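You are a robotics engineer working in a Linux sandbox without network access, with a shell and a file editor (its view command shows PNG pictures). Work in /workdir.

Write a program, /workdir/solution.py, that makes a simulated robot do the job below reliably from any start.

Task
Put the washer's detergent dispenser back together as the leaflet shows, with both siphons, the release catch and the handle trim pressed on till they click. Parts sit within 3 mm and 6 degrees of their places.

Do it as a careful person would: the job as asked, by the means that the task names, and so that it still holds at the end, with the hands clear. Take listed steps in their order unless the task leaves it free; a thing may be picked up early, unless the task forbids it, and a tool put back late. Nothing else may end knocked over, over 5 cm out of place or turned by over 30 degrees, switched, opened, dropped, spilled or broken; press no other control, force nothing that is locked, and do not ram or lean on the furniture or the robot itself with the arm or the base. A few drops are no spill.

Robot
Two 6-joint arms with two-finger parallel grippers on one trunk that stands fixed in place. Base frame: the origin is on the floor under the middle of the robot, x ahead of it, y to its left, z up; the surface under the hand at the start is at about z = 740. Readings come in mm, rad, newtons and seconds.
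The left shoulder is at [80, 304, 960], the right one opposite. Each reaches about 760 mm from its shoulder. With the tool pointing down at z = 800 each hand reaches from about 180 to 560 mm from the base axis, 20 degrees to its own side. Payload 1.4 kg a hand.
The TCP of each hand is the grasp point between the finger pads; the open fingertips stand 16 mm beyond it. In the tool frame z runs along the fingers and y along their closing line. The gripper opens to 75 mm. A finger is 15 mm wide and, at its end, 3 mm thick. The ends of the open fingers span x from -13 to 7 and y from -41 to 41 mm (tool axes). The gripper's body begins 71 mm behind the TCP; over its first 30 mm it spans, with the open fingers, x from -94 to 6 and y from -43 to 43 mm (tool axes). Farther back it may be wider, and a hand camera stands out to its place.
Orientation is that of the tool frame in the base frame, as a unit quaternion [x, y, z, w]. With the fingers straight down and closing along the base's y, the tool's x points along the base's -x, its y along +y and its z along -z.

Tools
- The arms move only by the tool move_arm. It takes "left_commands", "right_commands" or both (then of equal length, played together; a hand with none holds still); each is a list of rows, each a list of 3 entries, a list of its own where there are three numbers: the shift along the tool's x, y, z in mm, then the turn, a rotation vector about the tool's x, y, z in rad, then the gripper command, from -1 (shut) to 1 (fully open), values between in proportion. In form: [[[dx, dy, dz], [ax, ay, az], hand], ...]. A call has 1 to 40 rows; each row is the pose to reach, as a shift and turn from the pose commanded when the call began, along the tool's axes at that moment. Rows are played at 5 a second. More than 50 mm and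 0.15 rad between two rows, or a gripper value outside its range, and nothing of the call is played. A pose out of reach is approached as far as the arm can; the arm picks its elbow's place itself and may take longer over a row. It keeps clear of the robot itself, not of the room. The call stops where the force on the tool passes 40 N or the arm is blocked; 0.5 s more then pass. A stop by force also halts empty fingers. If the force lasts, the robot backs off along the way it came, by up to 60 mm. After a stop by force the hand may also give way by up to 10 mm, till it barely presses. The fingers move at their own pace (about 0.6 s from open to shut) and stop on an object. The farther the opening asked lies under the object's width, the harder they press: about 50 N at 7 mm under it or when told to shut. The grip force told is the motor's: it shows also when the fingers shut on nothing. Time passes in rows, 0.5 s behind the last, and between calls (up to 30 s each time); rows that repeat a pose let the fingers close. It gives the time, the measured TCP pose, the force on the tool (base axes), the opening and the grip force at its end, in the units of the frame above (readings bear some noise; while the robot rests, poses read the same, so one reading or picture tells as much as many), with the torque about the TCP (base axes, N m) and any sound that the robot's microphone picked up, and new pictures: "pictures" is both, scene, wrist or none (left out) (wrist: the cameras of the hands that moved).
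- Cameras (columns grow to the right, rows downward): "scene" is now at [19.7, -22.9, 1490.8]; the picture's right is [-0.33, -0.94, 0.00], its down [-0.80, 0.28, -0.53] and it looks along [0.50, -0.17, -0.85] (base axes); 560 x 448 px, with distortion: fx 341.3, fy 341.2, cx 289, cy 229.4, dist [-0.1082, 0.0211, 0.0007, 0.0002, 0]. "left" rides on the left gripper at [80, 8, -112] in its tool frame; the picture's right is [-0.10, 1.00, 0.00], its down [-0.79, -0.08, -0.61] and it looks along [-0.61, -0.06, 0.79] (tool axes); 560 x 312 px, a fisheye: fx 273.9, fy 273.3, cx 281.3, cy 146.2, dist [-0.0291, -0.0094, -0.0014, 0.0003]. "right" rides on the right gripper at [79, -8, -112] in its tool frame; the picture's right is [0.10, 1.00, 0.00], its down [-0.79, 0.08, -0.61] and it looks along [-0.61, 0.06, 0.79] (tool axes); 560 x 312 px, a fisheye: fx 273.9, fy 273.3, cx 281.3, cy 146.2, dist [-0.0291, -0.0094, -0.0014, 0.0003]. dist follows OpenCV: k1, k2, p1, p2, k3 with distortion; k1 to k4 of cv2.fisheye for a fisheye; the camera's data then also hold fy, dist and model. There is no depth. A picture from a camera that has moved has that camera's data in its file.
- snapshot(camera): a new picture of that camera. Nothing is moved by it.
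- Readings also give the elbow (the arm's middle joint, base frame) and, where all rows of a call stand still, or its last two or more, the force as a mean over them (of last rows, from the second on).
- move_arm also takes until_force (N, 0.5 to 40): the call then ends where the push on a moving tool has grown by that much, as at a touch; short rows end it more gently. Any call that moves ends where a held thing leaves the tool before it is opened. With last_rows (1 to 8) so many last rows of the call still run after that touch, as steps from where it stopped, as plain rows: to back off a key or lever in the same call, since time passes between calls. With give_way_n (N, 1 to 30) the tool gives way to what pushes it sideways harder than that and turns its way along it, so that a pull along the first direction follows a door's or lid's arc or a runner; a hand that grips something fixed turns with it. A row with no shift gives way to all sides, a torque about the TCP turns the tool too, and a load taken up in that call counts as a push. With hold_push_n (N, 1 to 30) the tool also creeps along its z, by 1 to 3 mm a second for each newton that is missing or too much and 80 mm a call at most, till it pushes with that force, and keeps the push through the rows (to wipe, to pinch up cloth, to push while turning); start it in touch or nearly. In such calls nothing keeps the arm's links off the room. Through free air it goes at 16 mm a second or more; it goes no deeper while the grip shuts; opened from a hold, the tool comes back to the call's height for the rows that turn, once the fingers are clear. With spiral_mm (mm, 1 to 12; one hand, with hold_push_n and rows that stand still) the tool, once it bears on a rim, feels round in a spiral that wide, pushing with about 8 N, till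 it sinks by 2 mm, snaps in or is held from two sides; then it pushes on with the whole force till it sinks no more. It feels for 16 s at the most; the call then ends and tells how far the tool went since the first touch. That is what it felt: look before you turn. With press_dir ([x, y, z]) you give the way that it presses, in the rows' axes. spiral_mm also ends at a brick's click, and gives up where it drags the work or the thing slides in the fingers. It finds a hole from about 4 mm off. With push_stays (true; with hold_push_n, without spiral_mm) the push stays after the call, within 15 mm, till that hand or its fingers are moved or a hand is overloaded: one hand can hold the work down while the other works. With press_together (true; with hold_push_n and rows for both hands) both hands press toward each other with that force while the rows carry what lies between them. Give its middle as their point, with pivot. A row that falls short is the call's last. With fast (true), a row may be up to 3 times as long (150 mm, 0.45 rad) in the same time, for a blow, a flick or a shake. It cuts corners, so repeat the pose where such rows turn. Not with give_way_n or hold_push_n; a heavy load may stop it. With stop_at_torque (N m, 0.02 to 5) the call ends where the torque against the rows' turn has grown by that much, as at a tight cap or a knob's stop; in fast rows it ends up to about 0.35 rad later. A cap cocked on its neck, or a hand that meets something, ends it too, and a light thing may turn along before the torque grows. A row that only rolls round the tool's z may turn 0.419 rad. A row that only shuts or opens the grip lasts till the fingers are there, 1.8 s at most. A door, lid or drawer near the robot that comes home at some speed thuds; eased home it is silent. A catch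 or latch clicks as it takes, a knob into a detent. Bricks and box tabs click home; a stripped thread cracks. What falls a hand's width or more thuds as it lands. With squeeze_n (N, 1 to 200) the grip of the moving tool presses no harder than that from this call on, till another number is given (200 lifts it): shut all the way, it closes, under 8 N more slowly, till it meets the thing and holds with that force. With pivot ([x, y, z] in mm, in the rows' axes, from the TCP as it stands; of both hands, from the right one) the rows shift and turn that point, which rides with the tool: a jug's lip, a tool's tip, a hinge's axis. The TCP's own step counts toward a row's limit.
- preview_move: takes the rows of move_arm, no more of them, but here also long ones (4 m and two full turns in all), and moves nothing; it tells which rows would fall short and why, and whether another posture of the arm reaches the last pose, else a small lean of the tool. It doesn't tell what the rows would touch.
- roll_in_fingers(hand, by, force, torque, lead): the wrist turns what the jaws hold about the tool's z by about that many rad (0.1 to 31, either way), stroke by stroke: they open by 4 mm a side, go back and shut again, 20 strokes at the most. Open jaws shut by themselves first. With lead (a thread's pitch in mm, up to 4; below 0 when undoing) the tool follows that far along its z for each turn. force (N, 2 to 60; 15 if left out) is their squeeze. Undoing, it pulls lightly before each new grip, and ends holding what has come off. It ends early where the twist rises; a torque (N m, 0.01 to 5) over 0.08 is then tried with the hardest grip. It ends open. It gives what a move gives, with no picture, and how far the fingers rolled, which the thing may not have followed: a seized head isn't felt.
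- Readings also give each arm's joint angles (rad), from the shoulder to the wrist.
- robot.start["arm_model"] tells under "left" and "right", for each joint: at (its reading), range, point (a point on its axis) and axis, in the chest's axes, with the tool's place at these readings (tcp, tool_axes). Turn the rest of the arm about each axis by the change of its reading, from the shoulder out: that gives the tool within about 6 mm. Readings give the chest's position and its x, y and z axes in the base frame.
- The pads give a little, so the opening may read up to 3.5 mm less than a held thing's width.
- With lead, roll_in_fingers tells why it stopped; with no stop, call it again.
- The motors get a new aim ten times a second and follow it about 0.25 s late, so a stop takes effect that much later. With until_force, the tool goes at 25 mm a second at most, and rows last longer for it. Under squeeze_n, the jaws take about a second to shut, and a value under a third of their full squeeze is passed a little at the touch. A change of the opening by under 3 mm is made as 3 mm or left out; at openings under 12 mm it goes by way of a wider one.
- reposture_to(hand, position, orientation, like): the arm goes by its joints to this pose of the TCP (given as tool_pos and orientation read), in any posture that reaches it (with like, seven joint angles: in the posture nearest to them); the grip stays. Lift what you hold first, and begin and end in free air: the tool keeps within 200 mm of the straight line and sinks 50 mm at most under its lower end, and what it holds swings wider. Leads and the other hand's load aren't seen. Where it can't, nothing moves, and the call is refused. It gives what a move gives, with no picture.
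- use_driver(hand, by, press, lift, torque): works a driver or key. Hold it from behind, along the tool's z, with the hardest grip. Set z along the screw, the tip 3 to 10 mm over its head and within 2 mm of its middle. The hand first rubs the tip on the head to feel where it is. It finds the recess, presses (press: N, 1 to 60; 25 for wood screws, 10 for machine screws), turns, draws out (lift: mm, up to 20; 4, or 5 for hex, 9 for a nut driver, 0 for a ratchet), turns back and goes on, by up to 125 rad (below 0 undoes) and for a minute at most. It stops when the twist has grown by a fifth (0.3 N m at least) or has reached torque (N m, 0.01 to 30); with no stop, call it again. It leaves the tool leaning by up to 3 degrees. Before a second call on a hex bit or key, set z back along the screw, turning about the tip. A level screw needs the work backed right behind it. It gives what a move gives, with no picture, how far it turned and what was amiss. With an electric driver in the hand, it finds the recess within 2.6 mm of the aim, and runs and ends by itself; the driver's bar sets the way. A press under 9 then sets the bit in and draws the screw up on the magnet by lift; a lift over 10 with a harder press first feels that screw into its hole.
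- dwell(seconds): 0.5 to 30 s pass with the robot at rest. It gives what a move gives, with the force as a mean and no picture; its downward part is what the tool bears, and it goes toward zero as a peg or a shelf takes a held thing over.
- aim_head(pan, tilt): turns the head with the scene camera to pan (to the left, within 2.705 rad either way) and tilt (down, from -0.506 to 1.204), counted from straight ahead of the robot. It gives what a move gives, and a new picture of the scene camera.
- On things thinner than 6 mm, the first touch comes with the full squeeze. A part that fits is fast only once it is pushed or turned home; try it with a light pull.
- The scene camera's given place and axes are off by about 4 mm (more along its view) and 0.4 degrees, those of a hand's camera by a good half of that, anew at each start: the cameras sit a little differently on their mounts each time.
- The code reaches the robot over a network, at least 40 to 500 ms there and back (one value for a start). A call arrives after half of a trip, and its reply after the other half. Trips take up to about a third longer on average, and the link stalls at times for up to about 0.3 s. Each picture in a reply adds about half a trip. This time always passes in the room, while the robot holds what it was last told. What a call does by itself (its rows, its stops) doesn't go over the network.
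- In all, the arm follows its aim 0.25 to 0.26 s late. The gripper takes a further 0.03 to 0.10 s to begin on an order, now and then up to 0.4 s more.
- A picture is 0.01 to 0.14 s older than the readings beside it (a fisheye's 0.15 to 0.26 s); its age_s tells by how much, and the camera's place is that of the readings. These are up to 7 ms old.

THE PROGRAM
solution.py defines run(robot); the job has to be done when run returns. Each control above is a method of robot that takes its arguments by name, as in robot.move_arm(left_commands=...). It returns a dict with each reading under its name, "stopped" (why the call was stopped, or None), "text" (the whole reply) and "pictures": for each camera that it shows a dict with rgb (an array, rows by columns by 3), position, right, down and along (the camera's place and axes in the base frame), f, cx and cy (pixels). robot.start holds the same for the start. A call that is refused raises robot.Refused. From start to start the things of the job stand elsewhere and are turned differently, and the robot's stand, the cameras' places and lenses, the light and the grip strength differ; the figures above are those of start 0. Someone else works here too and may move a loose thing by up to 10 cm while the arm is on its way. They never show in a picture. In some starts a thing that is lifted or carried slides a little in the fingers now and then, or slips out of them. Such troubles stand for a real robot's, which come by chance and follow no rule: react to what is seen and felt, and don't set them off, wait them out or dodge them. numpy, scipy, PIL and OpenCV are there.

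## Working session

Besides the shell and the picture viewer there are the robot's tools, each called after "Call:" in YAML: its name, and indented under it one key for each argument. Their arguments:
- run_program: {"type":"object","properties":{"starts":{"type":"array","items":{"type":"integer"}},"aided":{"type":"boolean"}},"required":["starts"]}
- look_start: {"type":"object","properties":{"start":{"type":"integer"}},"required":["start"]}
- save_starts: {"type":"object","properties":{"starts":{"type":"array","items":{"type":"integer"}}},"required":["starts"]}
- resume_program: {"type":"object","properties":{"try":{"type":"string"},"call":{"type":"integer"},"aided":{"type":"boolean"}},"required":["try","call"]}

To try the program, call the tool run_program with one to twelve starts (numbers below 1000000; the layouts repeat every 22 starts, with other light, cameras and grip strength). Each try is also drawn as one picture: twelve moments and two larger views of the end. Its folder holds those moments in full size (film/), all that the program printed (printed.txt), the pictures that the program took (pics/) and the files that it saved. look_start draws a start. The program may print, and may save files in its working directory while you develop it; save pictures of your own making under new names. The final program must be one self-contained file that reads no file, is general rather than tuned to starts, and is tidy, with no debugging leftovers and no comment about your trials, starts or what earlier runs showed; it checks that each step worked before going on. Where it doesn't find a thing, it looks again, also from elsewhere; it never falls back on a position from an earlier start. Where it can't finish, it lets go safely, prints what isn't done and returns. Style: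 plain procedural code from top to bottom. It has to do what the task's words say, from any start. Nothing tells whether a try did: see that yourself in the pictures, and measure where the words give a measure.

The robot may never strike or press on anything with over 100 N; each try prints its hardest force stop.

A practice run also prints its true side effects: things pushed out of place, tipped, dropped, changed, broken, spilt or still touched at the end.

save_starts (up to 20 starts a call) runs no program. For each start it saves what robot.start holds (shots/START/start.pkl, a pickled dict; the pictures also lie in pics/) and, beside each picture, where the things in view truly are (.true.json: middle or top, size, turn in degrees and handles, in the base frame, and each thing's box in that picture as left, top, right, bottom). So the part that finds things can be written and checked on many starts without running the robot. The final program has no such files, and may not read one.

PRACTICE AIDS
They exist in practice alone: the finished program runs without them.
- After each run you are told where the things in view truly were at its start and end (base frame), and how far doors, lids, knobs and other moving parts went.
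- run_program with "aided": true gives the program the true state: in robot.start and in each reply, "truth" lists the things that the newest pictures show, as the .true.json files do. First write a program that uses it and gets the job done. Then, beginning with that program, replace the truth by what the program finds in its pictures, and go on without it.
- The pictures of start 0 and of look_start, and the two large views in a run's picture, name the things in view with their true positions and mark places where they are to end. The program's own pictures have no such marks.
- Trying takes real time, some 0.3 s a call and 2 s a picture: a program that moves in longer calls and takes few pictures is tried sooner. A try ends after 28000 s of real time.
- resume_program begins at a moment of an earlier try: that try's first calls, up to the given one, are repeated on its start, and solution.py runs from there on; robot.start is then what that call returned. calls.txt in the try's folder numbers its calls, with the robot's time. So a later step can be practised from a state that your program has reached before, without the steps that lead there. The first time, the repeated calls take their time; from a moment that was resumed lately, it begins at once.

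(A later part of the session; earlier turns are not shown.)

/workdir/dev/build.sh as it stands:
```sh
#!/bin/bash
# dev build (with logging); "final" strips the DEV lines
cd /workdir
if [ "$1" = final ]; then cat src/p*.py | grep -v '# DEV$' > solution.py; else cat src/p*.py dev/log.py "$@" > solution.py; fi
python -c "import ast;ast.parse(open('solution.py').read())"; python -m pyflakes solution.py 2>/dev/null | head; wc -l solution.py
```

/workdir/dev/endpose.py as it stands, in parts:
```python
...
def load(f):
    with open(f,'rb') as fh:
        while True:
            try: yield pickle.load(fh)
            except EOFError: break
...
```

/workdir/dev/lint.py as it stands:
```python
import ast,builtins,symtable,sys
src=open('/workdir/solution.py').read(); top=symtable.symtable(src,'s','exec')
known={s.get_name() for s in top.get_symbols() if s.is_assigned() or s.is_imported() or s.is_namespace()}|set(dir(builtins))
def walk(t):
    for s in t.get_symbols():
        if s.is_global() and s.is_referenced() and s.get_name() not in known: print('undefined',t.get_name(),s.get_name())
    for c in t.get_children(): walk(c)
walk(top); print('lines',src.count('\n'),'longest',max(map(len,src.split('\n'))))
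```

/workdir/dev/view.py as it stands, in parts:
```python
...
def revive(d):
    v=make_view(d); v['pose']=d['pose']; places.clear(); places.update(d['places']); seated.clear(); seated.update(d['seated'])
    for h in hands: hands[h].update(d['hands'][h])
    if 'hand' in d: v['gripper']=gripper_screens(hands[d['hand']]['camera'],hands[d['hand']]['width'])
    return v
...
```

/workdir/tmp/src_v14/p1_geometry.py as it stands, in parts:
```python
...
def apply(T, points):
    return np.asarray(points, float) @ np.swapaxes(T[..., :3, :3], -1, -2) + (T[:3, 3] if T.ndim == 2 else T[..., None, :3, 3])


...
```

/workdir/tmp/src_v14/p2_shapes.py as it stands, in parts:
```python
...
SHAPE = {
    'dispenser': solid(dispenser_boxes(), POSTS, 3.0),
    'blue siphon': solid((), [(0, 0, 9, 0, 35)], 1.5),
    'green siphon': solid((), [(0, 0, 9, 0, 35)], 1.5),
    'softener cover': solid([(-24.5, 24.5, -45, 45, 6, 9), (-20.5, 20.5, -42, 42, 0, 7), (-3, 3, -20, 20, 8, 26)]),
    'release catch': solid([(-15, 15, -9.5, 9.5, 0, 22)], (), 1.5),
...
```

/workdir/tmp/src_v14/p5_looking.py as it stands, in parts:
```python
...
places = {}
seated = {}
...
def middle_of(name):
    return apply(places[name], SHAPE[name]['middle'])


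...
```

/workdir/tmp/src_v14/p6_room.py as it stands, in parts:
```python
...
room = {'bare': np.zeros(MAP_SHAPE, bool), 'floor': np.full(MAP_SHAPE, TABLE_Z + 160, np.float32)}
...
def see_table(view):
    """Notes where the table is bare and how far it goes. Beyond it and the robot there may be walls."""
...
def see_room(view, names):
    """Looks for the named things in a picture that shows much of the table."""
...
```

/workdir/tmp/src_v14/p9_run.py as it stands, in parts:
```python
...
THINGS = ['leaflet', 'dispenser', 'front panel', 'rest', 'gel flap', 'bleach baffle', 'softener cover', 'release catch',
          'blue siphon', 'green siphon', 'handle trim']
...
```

```bash
cd /workdir && cat src/p6_room.py; cat src/p9_run.py; cat dev/view.py
```

```text
# ---------------------------------------------------------------- the room

CELL, MAP_CORNER, MAP_SHAPE = 2.0, np.array([-100.0, -900.0]), (620, 900)
GRID = np.dstack([*(np.indices(MAP_SHAPE) * CELL + MAP_CORNER[:, None, None] + CELL / 2), np.full(MAP_SHAPE, TABLE_Z)])
room = {'bare': np.zeros(MAP_SHAPE, bool), 'floor': np.full(MAP_SHAPE, TABLE_Z + 160, np.float32)}
ruled_out = []


def cells(points):
    index = ((points[..., :2] - MAP_CORNER) / CELL).astype(int)
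    return np.clip(index[..., 0], 0, MAP_SHAPE[0] - 1), np.clip(index[..., 1], 0, MAP_SHAPE[1] - 1)


def disc(radius):
    size = 2 * int(round(radius / CELL)) + 1
    return cv2.getStructuringElement(cv2.MORPH_ELLIPSE, (size, size))


def hull_of(mask):
    return cv2.fillConvexPoly(np.zeros(mask.shape, np.uint8), cv2.convexHull(cv2.findNonZero(mask.astype(np.uint8))), 1) > 0


def ground_under(points):
    """The cells under the hull of some points."""
    mask = np.zeros(MAP_SHAPE, bool)
    mask[cells(points)] = True
    return hull_of(mask)


def blue_of_table(view):
    if 'table' not in view['maps']:
        blue = cv2.GaussianBlur(view['log'][..., 2] - view['log'][..., 0], (0, 0), 1) > 0.2
        _, labels, sizes, _ = cv2.connectedComponentsWithStats(cv2.morphologyEx(blue.astype(np.uint8), cv2.MORPH_OPEN, disc(4)))
        view['maps']['table'] = labels == 1 + sizes[1:, cv2.CC_STAT_AREA].argmax()
    return view['maps']['table']


def see_table(view):
    """Notes where the table is bare and how far it goes. Beyond it and the robot there may be walls."""
    pixels = project(view, apply(inv(view['pose']), GRID.reshape(-1, 3))).reshape(*MAP_SHAPE, 2)
    room['bare'] |= (sample(blue_of_table(view).astype(np.float32), pixels) > 0.5) & in_picture(view, pixels)
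    room['table'] = hull_of(room['bare'])
    x, y = GRID[..., 0], np.abs(GRID[..., 1])
    room['floor'] = np.where(hull_of(room['table'] | ((x < 300) & (y < 530))), TABLE_Z, 1400).astype(np.float32)
    room['floor'][(x < 160) & (y < 410)] = 895


def heights(things, floor=None):
    """The height of whatever stands on each cell."""
    top = (room['floor'] if floor is None else floor).copy()
    for name, T in things.items():
        points = apply(T, SHAPE[name]['skin'])
        np.maximum.at(top, cells(points), points[:, 2].astype(np.float32))
    return top


def resting(name, up, yaw, spot):
    """The pose of a thing that rests with its middle over a spot: on the table, the slotted rest or the dispenser's floor or rim."""
    R, level = turn(Z * yaw) @ turn(aligning(np.array(up, float) + 1e-9 * X, Z)), TABLE_Z
    if name in PARTS and is_over('rest', spot):
        level += 6
    elif name in PARTS and is_over('dispenser', spot):
        level = places['dispenser'][2, 3] + (50 if name == 'front panel' else 3)
    middle, lowest = R @ SHAPE[name]['middle'], (SHAPE[name]['corners'] @ R[2]).min()
    return pose((spot[0] - middle[0], spot[1] - middle[1], level - lowest), R)


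def is_over(base, spot, margin=0):
    return base in places and (np.abs(apply(inv(places[base]), (*spot[:2], TABLE_Z))[:2]) < SHAPE[base]['size'][:2] / 2 + margin).all()


def is_over_dispenser(name):
    x, y, _ = apply(inv(places['dispenser']), middle_of(name)) if name in PARTS and 'dispenser' in places else np.full(3, np.inf)
    return abs(x) < 78 and -112 < y < 95


def is_on_guide(name):
    return is_over_dispenser(name) and np.linalg.norm(apply(inv(places['dispenser']), middle_of(name))[:2] - PARTS[name][0][:2]) < 8


def settled(name, T):
    """The nearest of a thing's ways to rest."""
    R = T[:3, :3]
    if name in SIPHONS and abs(R[2, 2]) < 0.7:
        R = np.array([Z, unit(np.cross(R[:, 2], Z)), unit(R[:, 2] * (1, 1, 0))]).T
    elif name in PLATES and R[2, :2].min() < -0.7:
        R = R @ HALF_TURN[:3, :3]
    up = max(RESTS[name], key=lambda up: R[2] @ up)
    spin = turn(aligning(R @ up, Z)) @ R @ resting(name, up, 0, (0, 0))[:3, :3].T
    return resting(name, up, np.arctan2(spin[1, 0], spin[0, 0]), apply(T, SHAPE[name]['middle']))


def settle(name):
    place(name, settled(name, places[name]))


def is_propped(name, T):
    """Whether a part at this pose lies on or against something, rather than in one of its ways to rest."""
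    rest, middle = settled(name, T), SHAPE[name]['middle']
    axis = 2 if name in SIPHONS else slice(3)
    tilt = np.abs(np.abs(T[2, axis]) - np.abs(rest[2, axis])).max()
    return name in PARTS and (tilt > 0.12 or apply(T - rest, middle)[2] > 12)


def looseness(name):
    """How many times less sure than on the bare table a thing's height and tilt are: it may have one end on the slotted rest."""
    by_rest = name in PARTS and name not in PLATES and is_over('rest', middle_of(name), SHAPE[name]['size'].max() / 2)
    return 3 if by_rest or is_propped(name, places[name]) else 1


def unexplained(view, name):
    """A map of where the picture shows something of the thing's colour that isn't yet known."""
    like, table = likeness(view, name), blue_of_table(view)
    weight = like.copy() if name in HUES else (~table & (like > np.median(like[table]) + 0.4)).astype(np.float32)
    known = [(T, SHAPE[other]['corners']) for other, T in places.items()
             if other != name and (other != 'rest' or name == 'handle trim') and (name not in HUES or other == 'leaflet')]
    if name in SIPHONS and 'dispenser' in places:
        known += [(places['dispenser'], skin((x - 8, x + 8, y - 8, y + 8, low, high), 99)) for x, y, _, low, high in POSTS]
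    for T, corners in known:
        cv2.fillConvexPoly(weight, cv2.convexHull(project(view, apply(inv(view['pose']) @ T, corners)).astype(np.int32)), 0)
    return weight


def likely_spots(view, name):
    """Points over the table where the thing may be."""
    width = np.sort(SHAPE[name]['size'])[1] * view['f'] / (view['pose'][2, 3] - TABLE_Z + 100)
    weight = cv2.GaussianBlur(unexplained(view, name) * hull_of(blue_of_table(view)), (0, 0), min(width / 4, 3 if name in HUES else 8))
    level, least, spots = TABLE_Z + min(SHAPE[name]['size'][2] / 2, 130), max(0.04, 0.25 * weight.max()), []
    while weight.max() > least and len(spots) < 24:
        pixel = cv2.minMaxLoc(weight)[3]
        cv2.circle(weight, pixel, int(np.clip(width / 2, 9, 30)), 0, -1)
        ray, eye = view['pose'][:3, :3] @ rays(view, pixel), view['pose'][:3, 3]
        if ray[2] < -0.3:
            spots.append(eye + ray * (level - eye[2]) / ray[2])
    return spots


def may_lie(name, T):
    """Whether a thing may lie so: not under or behind the leaflet or in the dispenser's walls, nor where it was sought in vain."""
    middle = apply(T, SHAPE[name]['middle'])
    x, y, _ = apply(inv(places['leaflet']), middle) if 'leaflet' in places else np.full(3, np.inf)
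    if name == 'front panel' and is_over('dispenser', middle, -3) and middle[2] < places['dispenser'][2, 3] + 44:
        return False
    if name in PARTS and is_over('dispenser', middle, 20):
        if within(SHAPE['dispenser']['bulk'], apply(inv(places['dispenser']) @ T, SHAPE[name]['edges'][:, 0])).mean() > 0.25:
            return False
    return not (abs(x) < 235 and y > -15) and all(np.linalg.norm(middle - spot) > 25 for spot in ruled_out)


def may_be_leaflet(view, T):
    """Whether the leaflet at this pose would show its face, with none of the table's blue in it."""
    seen = inv(view['pose']) @ T
    face = apply(seen, skin((-180, 180, 0, 0, 20, 270), 40))
    return seen[:3, 1] @ unit(face.mean(0)) > 0.5 and sample(blue_of_table(view).astype(np.float32), project(view, face)).mean() < 0.15


def locate(view, name, spots, reach, ups):
    """Tries every turn of the thing, in each way to rest, within reach mm of the spots; gives the best fit and its pose."""
    set_screens(view, name)
    to_camera, size = inv(view['pose']), SHAPE[name]['size'].max()
    scale = view['f'] / np.linalg.norm(spots[0] - view['pose'][:3, 3])
    step, count = np.clip(max(size / 25, reach / 20) * scale, 1.2, 6), 36 if size > 80 else 18
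    fits, level = [(0.0, 0.0, resting(name, ups[0], 0, spots[0]))], spread((30, 30, 2), 1, to_camera)[:3, :3]
    for up in ups:
        guesses = [to_camera @ resting(name, up, yaw, spot) for spot in spots for yaw in np.arange(count) * 2 * np.pi / count]
        found = [view['pose'] @ T for _, T, _ in search(view, name, guesses, level, reach * scale, step)]
        found = [T for T in found if (may_be_leaflet(view, T) if name == 'leaflet' else may_lie(name, T))]
        for T in found[:8 if len(ups) == 1 else 5]:
            middle = apply(T, SHAPE[name]['middle'])
            turns = [turned(T, Z * angle / count, middle) for angle in (-2, 0, 2)]
            T, fit, _ = best_fit(view, name, turns, pose(middle), 6 / scale, (8, 8, 2), (0.8, 0.8, 5))
            fits.append((fit + sum(row[0] for row in search(view, name, [to_camera @ T], level, 0, 1.5)), fit, T))
    return max(fits, key=lambda item: item[0])[1:]


def colour_patch(view, name):
    """The pixels of a large patch of a part's colour that lies on the table near its known place."""
    if (name, 'patch') not in view['maps']:
        _, labels, sizes, centres = cv2.connectedComponentsWithStats((unexplained(view, name) > 0.5).astype(np.uint8))
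        eye, sight = view['pose'][:3, 3], rays(view, centres) @ view['pose'][:3, :3].T
        spots, sizes = eye + sight * (TABLE_Z + 30 - eye[2]) / np.minimum(sight[:, 2:], -0.01), np.r_[0, sizes[1:, cv2.CC_STAT_AREA]]
        away = np.linalg.norm(spots - middle_of(name), axis=1)
        merit = np.minimum(sizes, 2000) / (60 + away) * ((sizes > 150) & (away < 160) & room['table'][cells(spots)])
        view['maps'][name, 'patch'] = np.argwhere((labels > 0) & (labels == merit.argmax()))[:, ::-1]
    return view['maps'][name, 'patch']


def credible(view, name, fit, T):
    """A fit with its pose, rated lower where it leaves much of the part's colour unexplained, or little of the trim in sight."""
    seen = inv(view['pose']) @ T
    if name == 'handle trim':
        fit *= min(1, outline(view, name, seen)[4] / 0.6)
    elif name in HUES and len(colour_patch(view, name)):
        points, (u, v) = apply(seen, SHAPE[name]['skin'][::3]), colour_patch(view, name).T
        pixels = project(view, points[~screened(view, seen, points)]).astype(np.int32)
        covered = np.zeros(view['rgb'].shape[:2], np.uint8)
        if len(pixels):
            cv2.fillConvexPoly(covered, cv2.convexHull(pixels), 1)
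        fit *= min(1, 0.2 + covered[v, u].mean())
    return fit, T


def colour_shows(view, name):
    """Whether a part's colour fills much of its outline, as it does also where gloss hides its edges."""
    pixels = project(view, apply(inv(view['pose']) @ places[name], SHAPE[name]['skin'][::7]))
    return name in HUES and np.mean(sample(likeness(view, name), pixels) * in_picture(view, pixels)) > 0.4


def poses_like(view, name, patch, attitudes):
    """For each attitude the pose in which the thing is about as wide as a patch of pixels in all directions, the likest first."""
    eye, sight = view['pose'][:3, 3], rays(view, patch) @ view['pose'][:3, :3].T
    ahead = unit(sight.mean(0))
    ways = turn(np.arange(16)[:, None] * ahead * np.pi / 8) @ unit(np.cross(ahead, X))
    points = SHAPE[name]['edges'][::3, 0] if name in SIPHONS else SHAPE[name]['corners']
    points, far = (points - SHAPE[name]['middle']) @ np.swapaxes(attitudes, 1, 2), (TABLE_Z + 40 - eye[2]) / ahead[2]
    seen, model = (sight @ ways.T / (sight @ ahead)[:, None]).max(0), (points @ ways.T / (far + points @ ahead)[..., None]).max(1)
    centred = np.eye(16) - ways @ ways.T / 8
    scale = model @ centred @ seen / np.sum(model @ centred * model, 1)
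    rest = seen - scale[:, None] * model
    middle = eye + (ahead + rest @ ways / 8) * far / scale[:, None]
    height = middle[:, 2] + points[..., 2].min(1) - TABLE_Z
    order = np.argsort(np.abs(rest @ centred).mean(1) + (np.abs(height - 32) > 45))
    return pose(middle - attitudes @ SHAPE[name]['middle'], attitudes)[order]


def locate_propped(view, name):
    """Fits a coloured part to its patch, level on the dispenser's rim or in any attitude; gives the best fit and its pose."""
    patch, eye, to_camera, fits = colour_patch(view, name), view['pose'][:3, 3], inv(view['pose']), []
    level = np.array([resting(name, up, yaw, (0, 0))[:3, :3] for up in RESTS[name] for yaw in np.arange(72) * np.pi / 36])
    guesses = [(T, 0.12, 10, 10) for T in poses_like(view, name, patch, Rotation.random(4000, random_state=0).as_matrix())[:24]]
    for T in poses_like(view, name, patch, level)[:24]:
        middle, rise = apply(T, SHAPE[name]['middle']), places['dispenser'][2, 3] + 50 - apply(T, SHAPE[name]['corners'])[:, 2].min()
        if abs(rise) < 20 and is_over('dispenser', middle, 10):
            guesses.append((shifted(T, (middle - eye) * rise / (middle - eye)[2]), 0, 2, 4))
    props = obstacles(all_but(name))[1]
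    for T, unlikely, millimetres, degrees in guesses:
        known = spread((8, 8, millimetres), (degrees, degrees, 10), inv(T) @ pose(apply(T, SHAPE[name]['middle'])))
        T, fit, _ = refine(view, name, to_camera @ T, to_camera @ T, known, (8, 6, 4, 3, 2, 2, 1.5))
        T = view['pose'] @ T
        points = apply(T, SHAPE[name]['edges'][:, 0])
        borne = (props[cells(points)] > np.maximum(points[:, 2] - 8, TABLE_Z)).any() and points[:, 2].min() > TABLE_Z - 8
        unlikely += 0.2 * (name == 'softener cover' and T[2, 2] < 0)
        fits.append(credible(view, name, (fit - unlikely) * borne * may_lie(name, T), T))
    return max(fits, key=lambda item: item[0])


def see_room(view, names):
    """Looks for the named things in a picture that shows much of the table."""
    for name in names:
        spots, reach = likely_spots(view, name), np.clip(np.sort(SHAPE[name]['size'])[1] / 2, 14, 70)
        best = 0.3 if name == 'leaflet' else 0.5  # the leaflet hardly stands out against a wall
        for ups in (RESTS[name][:1], RESTS[name][1:]):
            if spots and ups and best < 0.7:
                fit, T = locate(view, name, spots, reach, ups)
                if name == 'front panel' and is_over('dispenser', apply(T, SHAPE[name]['middle'])):
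                    fit -= 0.15  # the dispenser's walls look much like it
                if fit > best:
                    best, places[name] = fit + 0.1 * (fit < 0.6), T
                    settle(name)
        LOG('room', name, '%.2f' % best, middle_of(name) if name in places else None)  # DEV
    plates = [middle_of(name) for name in PLATES if name in places]
    if 'rest' in names and 'rest' in places and plates and apply(inv(places['rest']), plates)[:, 1].mean() > 0:
        places['rest'] = places['rest'] @ HALF_TURN


# ---------------------------------------------------------------- the job

THINGS = ['leaflet', 'dispenser', 'front panel', 'rest', 'gel flap', 'bleach baffle', 'softener cover', 'release catch',
          'blue siphon', 'green siphon', 'handle trim']
LEAFLET_STEPS = [SIPHONS, ['softener cover'], ['release catch'], PLATES, ['front panel'], ['handle trim']]
TRIM_ON_SIDE = 14.1  # the fingers shut farther than this only on the trim's height, not on its width


def carry_out(robot, move):
    """Picks a thing up and puts it down or in, as planned."""
    globals()['MOVE'] = move  # DEV
    hand, name = move['hand'], move['name']
    if not pick(robot, move):
        return
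    if 'sweep' in move:
        sweep(robot, hand, move['goal'], *move['sweep'])
        return
    if name == 'handle trim' and (hands[hand]['width'] < TRIM_ON_SIDE or len(attempts.get(('seat', name), ())) > 1):
        roll_trim(robot, hand)
        return
    if not move['home']:
        attempts.setdefault(('put', name), []).append((hand, move['goal'] @ move['held']))
        put_down(robot, hand, move['goal'], move['gap'])
        return
    attempts.setdefault(('seat', name), []).append((hand, places['dispenser'] @ move['goal'] @ move['held']))
    if not insert(robot, hand, move['goal']):
        LOG('PUT BACK', name)  # DEV
        put_down(robot, hand, *plan_laying_by(hand))
    elif make_fast(robot, hand, move['goal'], move['gap']):
        del attempts['seat', name]
        seated[name] = move['goal']
        place('dispenser', places['dispenser'])
        LOG('SEATED', name, 'clicked', heard['click'], 't=%.0f' % NOW[0])  # DEV


def move_aside(robot, name, cells_wanted, body):
    move = plan_part(name, body, cells_wanted) if find(robot, name) else None
    if move:
        carry_out(robot, move)
    return move is not None


def arrange_dispenser(robot, worth):
    """Stands the dispenser where the hands can best work on it, if that is worth so much; gives whether anything was moved."""
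    moved = False
    for _ in range(8):
        move = plan_dispenser(worth) if 'dispenser' in places else None
        if move is None:
            break
        site = ground_under(apply(move['goal'], DISPENSER_GROUND))
        in_way = [name for name in in_the_way(site) if not is_over_dispenser(name)]
        if not in_way:
            carry_out(robot, move)
            find(robot, 'dispenser')
            worth = max(worth, 1.5)
        elif not move_aside(robot, in_way[0], site, move['goal']):
            break
        moved = True
    return moved


def draw_nearer(robot, name):
    """Works at getting a part that is hard to take to a better place; gives whether there was a way to try."""
    move = plan_raking(name) if is_far_out(name) and find(robot, 'front panel') else None
    if move:
        carry_out(robot, move)
    return move is not None or drag(robot, name)


def fit_part(robot, name):
    """Brings a part home, making room first where it has to; gives whether it is home."""
    for attempt in range(24):
        if name in seated or not ('dispenser' in places or find(robot, 'dispenser')) or not find(robot, name):
            break
        if attempt % 4 < 3 and draw_nearer(robot, name):
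            continue
        move = plan_part(name, places['dispenser'])
        if move:
            carry_out(robot, move)
            continue
        needed = room_to_take_plates()
        in_way = [other for other in in_the_way(needed) if other not in PLATES] if name in PLATES else []
        made_room = move_aside(robot, in_way[0], needed, places['dispenser']) if in_way else arrange_dispenser(robot, 5)
        if not (made_room or draw_nearer(robot, name)):
            break
    return name in seated


def fit_step(robot, names):
    """Does one step of the leaflet, in which a part that can't be had yet waits for the other; gives whether it is done."""
    return any([fit_part(robot, name) for name in names]) and all(fit_part(robot, name) for name in names)


def check_all(robot):
    """Looks whether the cover and the plates have stayed on their seats; those that haven't count as loose again."""
    hand = min(hands, key=lambda hand: np.linalg.norm(middle_of('dispenser') - arm_base(hand)))
    poses, _, cost = viewpoints(hand, middle_of('dispenser'), 215, ['dispenser', *PARTS])
    for name in [name for name in seated if name in HUES and name not in CLICKING and len(poses)]:
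        if not sits_home(robot, hand, look_from(robot, hand, poses[cost.argmin()]), name, seated[name]):
            del seated[name]


def clear_hands(robot):
    """Puts down whatever is still held and parks both arms."""
    for hand, state in hands.items():
        if state['load']:
            put_down(robot, hand, *plan_laying_by(hand))
    for hand in hands:
        park(robot, hand)


def assemble(robot):
    clear_hands(robot)
    survey(robot, [name for name in THINGS if name not in places])
    if 'dispenser' in places and not seated:
        arrange_dispenser(robot, 0)
    if all(fit_step(robot, names) for names in LEAFLET_STEPS):
        check_all(robot)
        for name in PARTS:
            fit_part(robot, name)


def report(robot):
    undone = [name for name in PARTS if name not in seated]
    print('Not fitted: ' + ', '.join(undone) if undone else 'All parts are fitted.')
    if 'dispenser' in places:
        x, y, _ = middle_of('dispenser')
        if not see_dispenser(make_view(robot.aim_head(pan=np.arctan2(y, x), tilt=0.98)['pictures']['scene']), 14):
            print('With the hands clear, the dispenser is not seen where it was left.')


def run(robot):
    wake(robot)
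    for stage in (assemble, clear_hands, report):
        for _ in range(3):
            try:
                stage(robot)
                break
            except Exception as trouble:
                import traceback; LOG('CRASH', traceback.format_exc())  # DEV
                print('A step could not be taken:', repr(trouble))
    LOG('t=%.0f' % NOW[0], '\n' + '.' * 2500)  # DEV
"""view.py RUN size cols idx[:name[+name]][r]...   r = raw (no overlay); name 'full' = whole picture"""
exec(open('/workdir/dev/off.py').read())
def views(run):
    out=[]; f=open(glob.glob('/workdir/runs/%s*/views.pkl'%run)[0],'rb')
    while True:
        try: out.append(pickle.load(f))
        except EOFError: return out
def revive(d):
    v=make_view(d); v['pose']=d['pose']; places.clear(); places.update(d['places']); seated.clear(); seated.update(d['seated'])
    for h in hands: hands[h].update(d['hands'][h])
    if 'hand' in d: v['gripper']=gripper_screens(hands[d['hand']]['camera'],hands[d['hand']]['width'])
    return v
def named(k): return [n for n in SHAPE if k in n][0]
def show(v,names,size,label,raw=False,full=False,pad=14):
    px=[]
    for n in names:
        set_screens(v,n); px.append(outline(v,n,inv(v['pose'])@places[n])[1:4:2])
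    c=project(v,apply(inv(v['pose'])@places[names[0]],SHAPE[names[0]]['corners'])); W=np.array(v['rgb'].shape[1::-1])
    lo=np.clip(c.min(0)-pad,0,W-20).astype(int); hi=np.clip(c.max(0)+pad,lo+20,W).astype(int)
    if full: lo,hi=np.array([0,0]),W
    sc=min(size/(hi-lo).max(),7)
    im=(255*(v['rgb'][lo[1]:hi[1],lo[0]:hi[0],::-1]/255.)**.65).astype(np.uint8); im=cv2.resize(im,None,fx=sc,fy=sc,interpolation=cv2.INTER_CUBIC)
    for p,b in px*(not raw):
        for u,k in zip(((p-lo+.5)*sc-.5).round().astype(int),b):
            if 0<=u[0]<im.shape[1] and 0<=u[1]<im.shape[0]: im[u[1],u[0]]=(0,255,255) if k else (255,255,0)
    if v['model']=='fisheye': im=im[::-1,::-1].copy()
    cv2.putText(im,label,(2,12),0,.45,(0,255,255),1); return im
if __name__=='__main__':
    V=views(sys.argv[1]); ims=[]
    for a in sys.argv[4:]:
        idx,spec=a.split(':'); raw=spec.endswith('!'); spec=spec.rstrip('!'); full=spec.endswith('*'); pad=45 if spec.endswith('%') else 14; spec=spec.rstrip('*%')
        for i in idx.split(','):
            v=revive(V[int(i)]); ims.append(show(v,[named(k) for k in spec.split('+')],int(sys.argv[2]),'%s %s'%(i,v['tag']),raw,full,pad))
    cv2.imwrite('/workdir/tmp/v.png',tile(ims,int(sys.argv[3])))
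```

```bash
cd /workdir && grep -n "def survey" -A32 src/p*.py; grep -n "def find" -A48 src/p*.py | head -80; grep -n "DEV" src/p*.py | grep -v "LOG(" 
```

```text
src/p8_skills.py:230:def survey(robot, names):
src/p8_skills.py-231-    """Looks over the table for things, with the head's camera first and then with those of the hands."""
src/p8_skills.py-232-    for hand in hands:
src/p8_skills.py-233-        park(robot, hand)
src/p8_skills.py-234-    for name in names + list(seated) * ('dispenser' in names):
src/p8_skills.py-235-        places.pop(name, None)
src/p8_skills.py-236-    for pan in (0, 0.45, -0.45):
src/p8_skills.py-237-        if any(name not in places for name in names):
src/p8_skills.py-238-            view = make_view(robot.aim_head(pan=pan, tilt=0.98)['pictures']['scene'])
src/p8_skills.py-239-            see_table(view)
src/p8_skills.py-240-            see_room(view, [name for name in names if name not in places])
src/p8_skills.py-241-            SHOW(view, 'survey')  # DEV
src/p8_skills.py-242-    for x, y in ((330, -200), (560, -200), (450, -480), (330, 200), (560, 200), (450, 450)):
src/p8_skills.py-243-        hand, missing = 'left' if y > 0 else 'right', [name for name in names if name not in places and name != 'leaflet']
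src/p8_skills.py-244-        poses, _, cost = viewpoints(hand, np.array((x, y, TABLE_Z)), 300) if missing and not hands[hand]['load'] else ((), (), ())
src/p8_skills.py-245-        if len(poses):
src/p8_skills.py-246-            view = look_from(robot, hand, poses[cost.argmin()])
src/p8_skills.py-247-            see_room(view, missing)
src/p8_skills.py-248-            SHOW(view, 'sweep')  # DEV
src/p8_skills.py-249-
src/p8_skills.py-250-
src/p8_skills.py-251-def find(robot, name):
src/p8_skills.py-252-    """Finds out how a loose thing lies now; gives whether it was found."""
src/p8_skills.py-253-    found = False
src/p8_skills.py-254-    for attempt in range(6):
src/p8_skills.py-255-        if attempt or name not in places:
src/p8_skills.py-256-            survey(robot, [name])
src/p8_skills.py-257-        if name not in places:
src/p8_skills.py-258-            if not ruled_out:
src/p8_skills.py-259-                break
src/p8_skills.py-260-            ruled_out.clear()
src/p8_skills.py-261-            continue
src/p8_skills.py-262-        spot, found = middle_of(name), inspect(robot, name)
src/p5_looking.py:32:def find_mount(hand, view):
src/p5_looking.py-33-    """Corrects the camera's place on the hand by the outline of the open fingers."""
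src/p5_looking.py-34-    state = hands[hand]
src/p5_looking.py-35-    prior = inv(state['camera'])
src/p5_looking.py-36-    T, fit, told = refine(view, 'fingers', prior, prior, state['mount_known'], (12, 10, 7, 5, 3, 2, 1.5))
src/p5_looking.py-37-    if fit > 0.6:
src/p5_looking.py-38-        state['camera'], state['mount_known'] = inv(T), state['mount_known'] + told
src/p5_looking.py-39-
src/p5_looking.py-40-
src/p5_looking.py-41-def hand_view(robot, hand, reply):
src/p5_looking.py-42-    """The picture of the hand's camera, with its true pose and with the gripper as a screen."""
src/p5_looking.py-43-    state = hands[hand]
src/p5_looking.py-44-    if hand not in reply.get('pictures', {}):
src/p5_looking.py-45-        reply = note(robot.snapshot(camera=hand))
src/p5_looking.py-46-    view = make_view(reply['pictures'][hand])
src/p5_looking.py-47-    if state['width'] > 74.5 and state['mount_known'][2, 2] < 3:
src/p5_looking.py-48-        find_mount(hand, view)
src/p5_looking.py-49-    view.update(hand=hand, pose=tool(hand) @ state['camera'], gripper=gripper_screens(state['camera'], state['width']))
src/p5_looking.py-50-    if state['load']:
src/p5_looking.py-51-        place(state['load'], tool(hand) @ state['held'])
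src/p5_looking.py-52-    globals()['VIEW'] = view  # DEV
src/p5_looking.py-53-    return view
src/p5_looking.py-54-
src/p5_looking.py-55-
src/p5_looking.py-56-def set_screens(view, name):
src/p5_looking.py-57-    """Makes everything but the named thing a screen in this view."""
src/p5_looking.py-58-    view['screens'] = list(view.get('gripper', []))
src/p5_looking.py-59-    for other, T in places.items():
src/p5_looking.py-60-        if name == 'dispenser' and other in seated:
src/p5_looking.py-61-            view['screens'].append(('rider', seated[other], SHAPE[other]['opaque']))
src/p5_looking.py-62-        elif other != name:
src/p5_looking.py-63-            view['screens'].append(('boxes', inv(T) @ view['pose'], SHAPE[other]['opaque']))
src/p5_looking.py-64-
src/p5_looking.py-65-
src/p5_looking.py-66-def best_fit(view, name, guesses, frame, reach, millimetres, degrees):
src/p5_looking.py-67-    """The best fit within reach mm of guesses that are sure to so many mm and degrees in a frame.
src/p5_looking.py-68-
src/p5_looking.py-69-    Gives the pose, how well it fits and what the picture tells of it.
src/p5_looking.py-70-    """
src/p5_looking.py-71-    to_camera = inv(view['pose'])
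src/p5_looking.py-72-    guesses, frame = [to_camera @ T for T in guesses], to_camera @ frame
src/p5_looking.py-73-    pixels = reach * view['f'] / np.linalg.norm(apply(guesses[0], SHAPE[name]['middle']))
src/p5_looking.py-74-    fits = [(guesses[0], 0.0, np.zeros((6, 6)))]
src/p5_looking.py-75-    for _, T, guess in search(view, name, guesses, spread(millimetres, 1, frame)[:3, :3], pixels, 1.0 + pixels / 20)[:3]:
src/p5_looking.py-76-        fits.append(refine(view, name, T, guess, spread(millimetres, degrees, inv(guess) @ frame)))
src/p5_looking.py-77-        if fits[-1][1] > 0.85:
src/p5_looking.py-78-            break
src/p5_looking.py-79-    T, fit, told = max(fits, key=lambda item: item[1])
src/p5_looking.py-80-    return view['pose'] @ T, fit, told
--
src/p8_skills.py:251:def find(robot, name):
src/p8_skills.py-252-    """Finds out how a loose thing lies now; gives whether it was found."""
src/p8_skills.py-253-    found = False
src/p8_skills.py-254-    for attempt in range(6):
src/p8_skills.py-255-        if attempt or name not in places:
src/p8_skills.py-256-            survey(robot, [name])
src/p8_skills.py-257-        if name not in places:
src/p8_skills.py-258-            if not ruled_out:
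src/p8_skills.py-259-                break
src/p8_skills.py-260-            ruled_out.clear()
src/p8_skills.py-261-            continue
src/p8_skills.py-262-        spot, found = middle_of(name), inspect(robot, name)
src/p8_skills.py-263-        if found:
src/p8_skills.py-264-            break
src/p8_skills.py-265-        if attempt:
src/p8_skills.py-266-            ruled_out.extend((spot, middle_of(name)))
src/p8_skills.py-267-    ruled_out.clear()
src/p8_skills.py-268-    return found
src/p8_skills.py-269-
src/p8_skills.py-270-
src/p8_skills.py-271-# ---------------------------------------------------------------- handling
src/p8_skills.py-272-
src/p8_skills.py-273-def see_ahead(view, name, expected, first):
src/p8_skills.py-274-    """Measures a thing that the hand is going for; gives how well it fits. In an odd posture the hand may be far off its reading."""
src/p8_skills.py-275-    last = places[name]
src/p8_skills.py-276-    place(name, expected)
src/p8_skills.py-277-    fit = see(view, name, 12 if first else 8, (-6, 0, 6) if first else (0,), looseness(name), 0.4)
src/p8_skills.py-278-    found = places[name] if fit > 0.4 else last
src/p8_skills.py-279-    if fit < 0.62:
src/p8_skills.py-280-        place(name, last)
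src/p4_moves.py:64:        globals()['SENT'] = part[-1]; SAID(hand, reply)  # DEV
src/p5_looking.py:52:    globals()['VIEW'] = view  # DEV
src/p5_looking.py:136:    view['load fit'] = fit  # DEV
src/p8_skills.py:149:        SHOW(VIEW, 'calib')  # DEV
src/p8_skills.py:203:            SHOW(view, 'unseen')  # DEV
src/p8_skills.py:206:        SHOW(view, 'inspect')  # DEV
src/p8_skills.py:241:            SHOW(view, 'survey')  # DEV
src/p8_skills.py:248:            SHOW(view, 'sweep')  # DEV
src/p8_skills.py:304:        SHOW(view, 'pick')  # DEV
src/p8_skills.py:330:            SHOW(view, 'lifted')  # DEV
src/p8_skills.py:351:        SHOW(view, 'drag')  # DEV
src/p8_skills.py:355:    SHOW(view, 'drag')  # DEV
src/p8_skills.py:358:    SHOW(hand_view(robot, hand, {}), 'drag')  # DEV
src/p8_skills.py:360:    SHOW(hand_view(robot, hand, {}), 'drag')  # DEV
src/p8_skills.py:385:    SHOW(view, 'over')  # DEV
src/p8_skills.py:405:    SHOW(VIEW, 'put')  # DEV
src/p8_skills.py:414:        SHOW(hand_view(robot, hand, {}), 'rake')  # DEV
src/p8_skills.py:416:        SHOW(hand_view(robot, hand, {}), 'rake')  # DEV
src/p8_skills.py:469:    view['fit'] = fit  # DEV
src/p8_skills.py:481:    SHOW(view, 'ins')  # DEV
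src/p8_skills.py:592:    SHOW(view, 'top')  # DEV
src/p8_skills.py:612:    SHOW(view, 'home')  # DEV
src/p8_skills.py:638:        SHOW(VIEW, 'square')  # DEV
src/p9_run.py:11:    globals()['MOVE'] = move  # DEV
```

```bash
cd /workdir && cat > tmp/s4.py <<'E'
import sys,time; A=sys.argv; __name__='x'; exec(open('/workdir/dev/view.py').read())
S=pickle.load(open('/workdir/tmp/surveys.pkl','rb'))
for run,d in S.items():
    if run[-3:] not in A[1:]: continue
    v=revive(d); keep=dict(places); places.clear(); seated.clear(); room['bare'][:]=False; see_table(v); t=time.time()
    see_room(v,THINGS)
    print(run,'%.0fs'%(time.time()-t))
    for n in THINGS: print('  ',n,middle_of(n).round() if n in places else None, apply(keep[n],SHAPE[n]['middle']).round() if n in keep else None)
E
python tmp/s4.py 454 432 410 2>&1 | grep -v '^room' | tail -40; ls shots | head -30; ls runs/062_start454
```

```text
058_start410 14s
   leaflet [821. 331. 870.] [821. 331. 870.]
   dispenser [546. 237. 765.] [546. 237. 765.]
   front panel [311. 280. 777.] [311. 280. 777.]
   rest [538. 500. 750.] [538. 500. 750.]
   gel flap [532. 561. 779.] [532. 561. 779.]
   bleach baffle [475. 482. 779.] [475. 482. 779.]
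   softener cover [656.   4. 753.] [656.   4. 753.]
   release catch [710. -93. 751.] [710. -93. 751.]
   blue siphon [550. -19. 749.] [550. -19. 749.]
   green siphon [ 339. -103.  749.] [ 339. -103.  749.]
   handle trim [478.  59. 747.] [478.  59. 747.]
059_start432 15s
   leaflet [826. 338. 870.] [826. 338. 870.]
   dispenser [550. 243. 765.] [550. 243. 765.]
   front panel [300. 283. 777.] [300. 283. 777.]
   rest [540. 510. 750.] [540. 510. 750.]
   gel flap [535. 572. 779.] [535. 572. 779.]
   bleach baffle [478. 487. 779.] [478. 487. 779.]
   softener cover [665.   8. 753.] [665.   8. 753.]
   release catch [722. -92. 751.] [722. -92. 751.]
   blue siphon [557. -15. 749.] [557. -15. 749.]
   green siphon [ 343. -103.  749.] [ 343. -103.  749.]
   handle trim [484.  62. 747.] [484.  62. 747.]
062_start454 14s
   leaflet [818. 342. 870.] [399. 383. 870.]
   dispenser [544. 247. 765.] [544. 247. 765.]
   front panel [294. 286. 777.] [549. 482. 755.]
   rest [533. 513. 750.] [533. 513. 750.]
   gel flap [527. 576. 779.] [527. 575. 779.]
   bleach baffle [471. 492. 779.] None
   softener cover [658.  12. 753.] [658.  12. 753.]
   release catch [716. -86. 751.] [716. -86. 751.]
   blue siphon [552. -12. 749.] [552. -12. 749.]
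   green siphon [ 338. -100.  749.] [ 338. -100.  749.]
   handle trim [479.  66. 747.] [861. 531. 747.]
0
1
10
11
12
13
14
15
16
17
18
19
2
20
21
22
23
3
4
5
6
7
8
9
calls.pkl
calls.txt
film
film.png
pics
printed.txt
solution.py
views.pkl
```

```bash
cd /workdir && dev/build.sh final && python dev/lint.py && cp solution.py tmp/final_v14.py && grep -n -i -E "LOG\(|SHOW\(|DEV|open\(|pickle|truth" solution.py
```

```text
2293 solution.py
lines 2293 longest 140
327:    view['log'] = np.log(cv2.GaussianBlur(rgb, (0, 0), 0.5) * (neutral.mean() / neutral).astype(np.float32) + 8)
505:    """Information matrix for standard deviations along and about the axes of a frame, given in the thing's own."""
```

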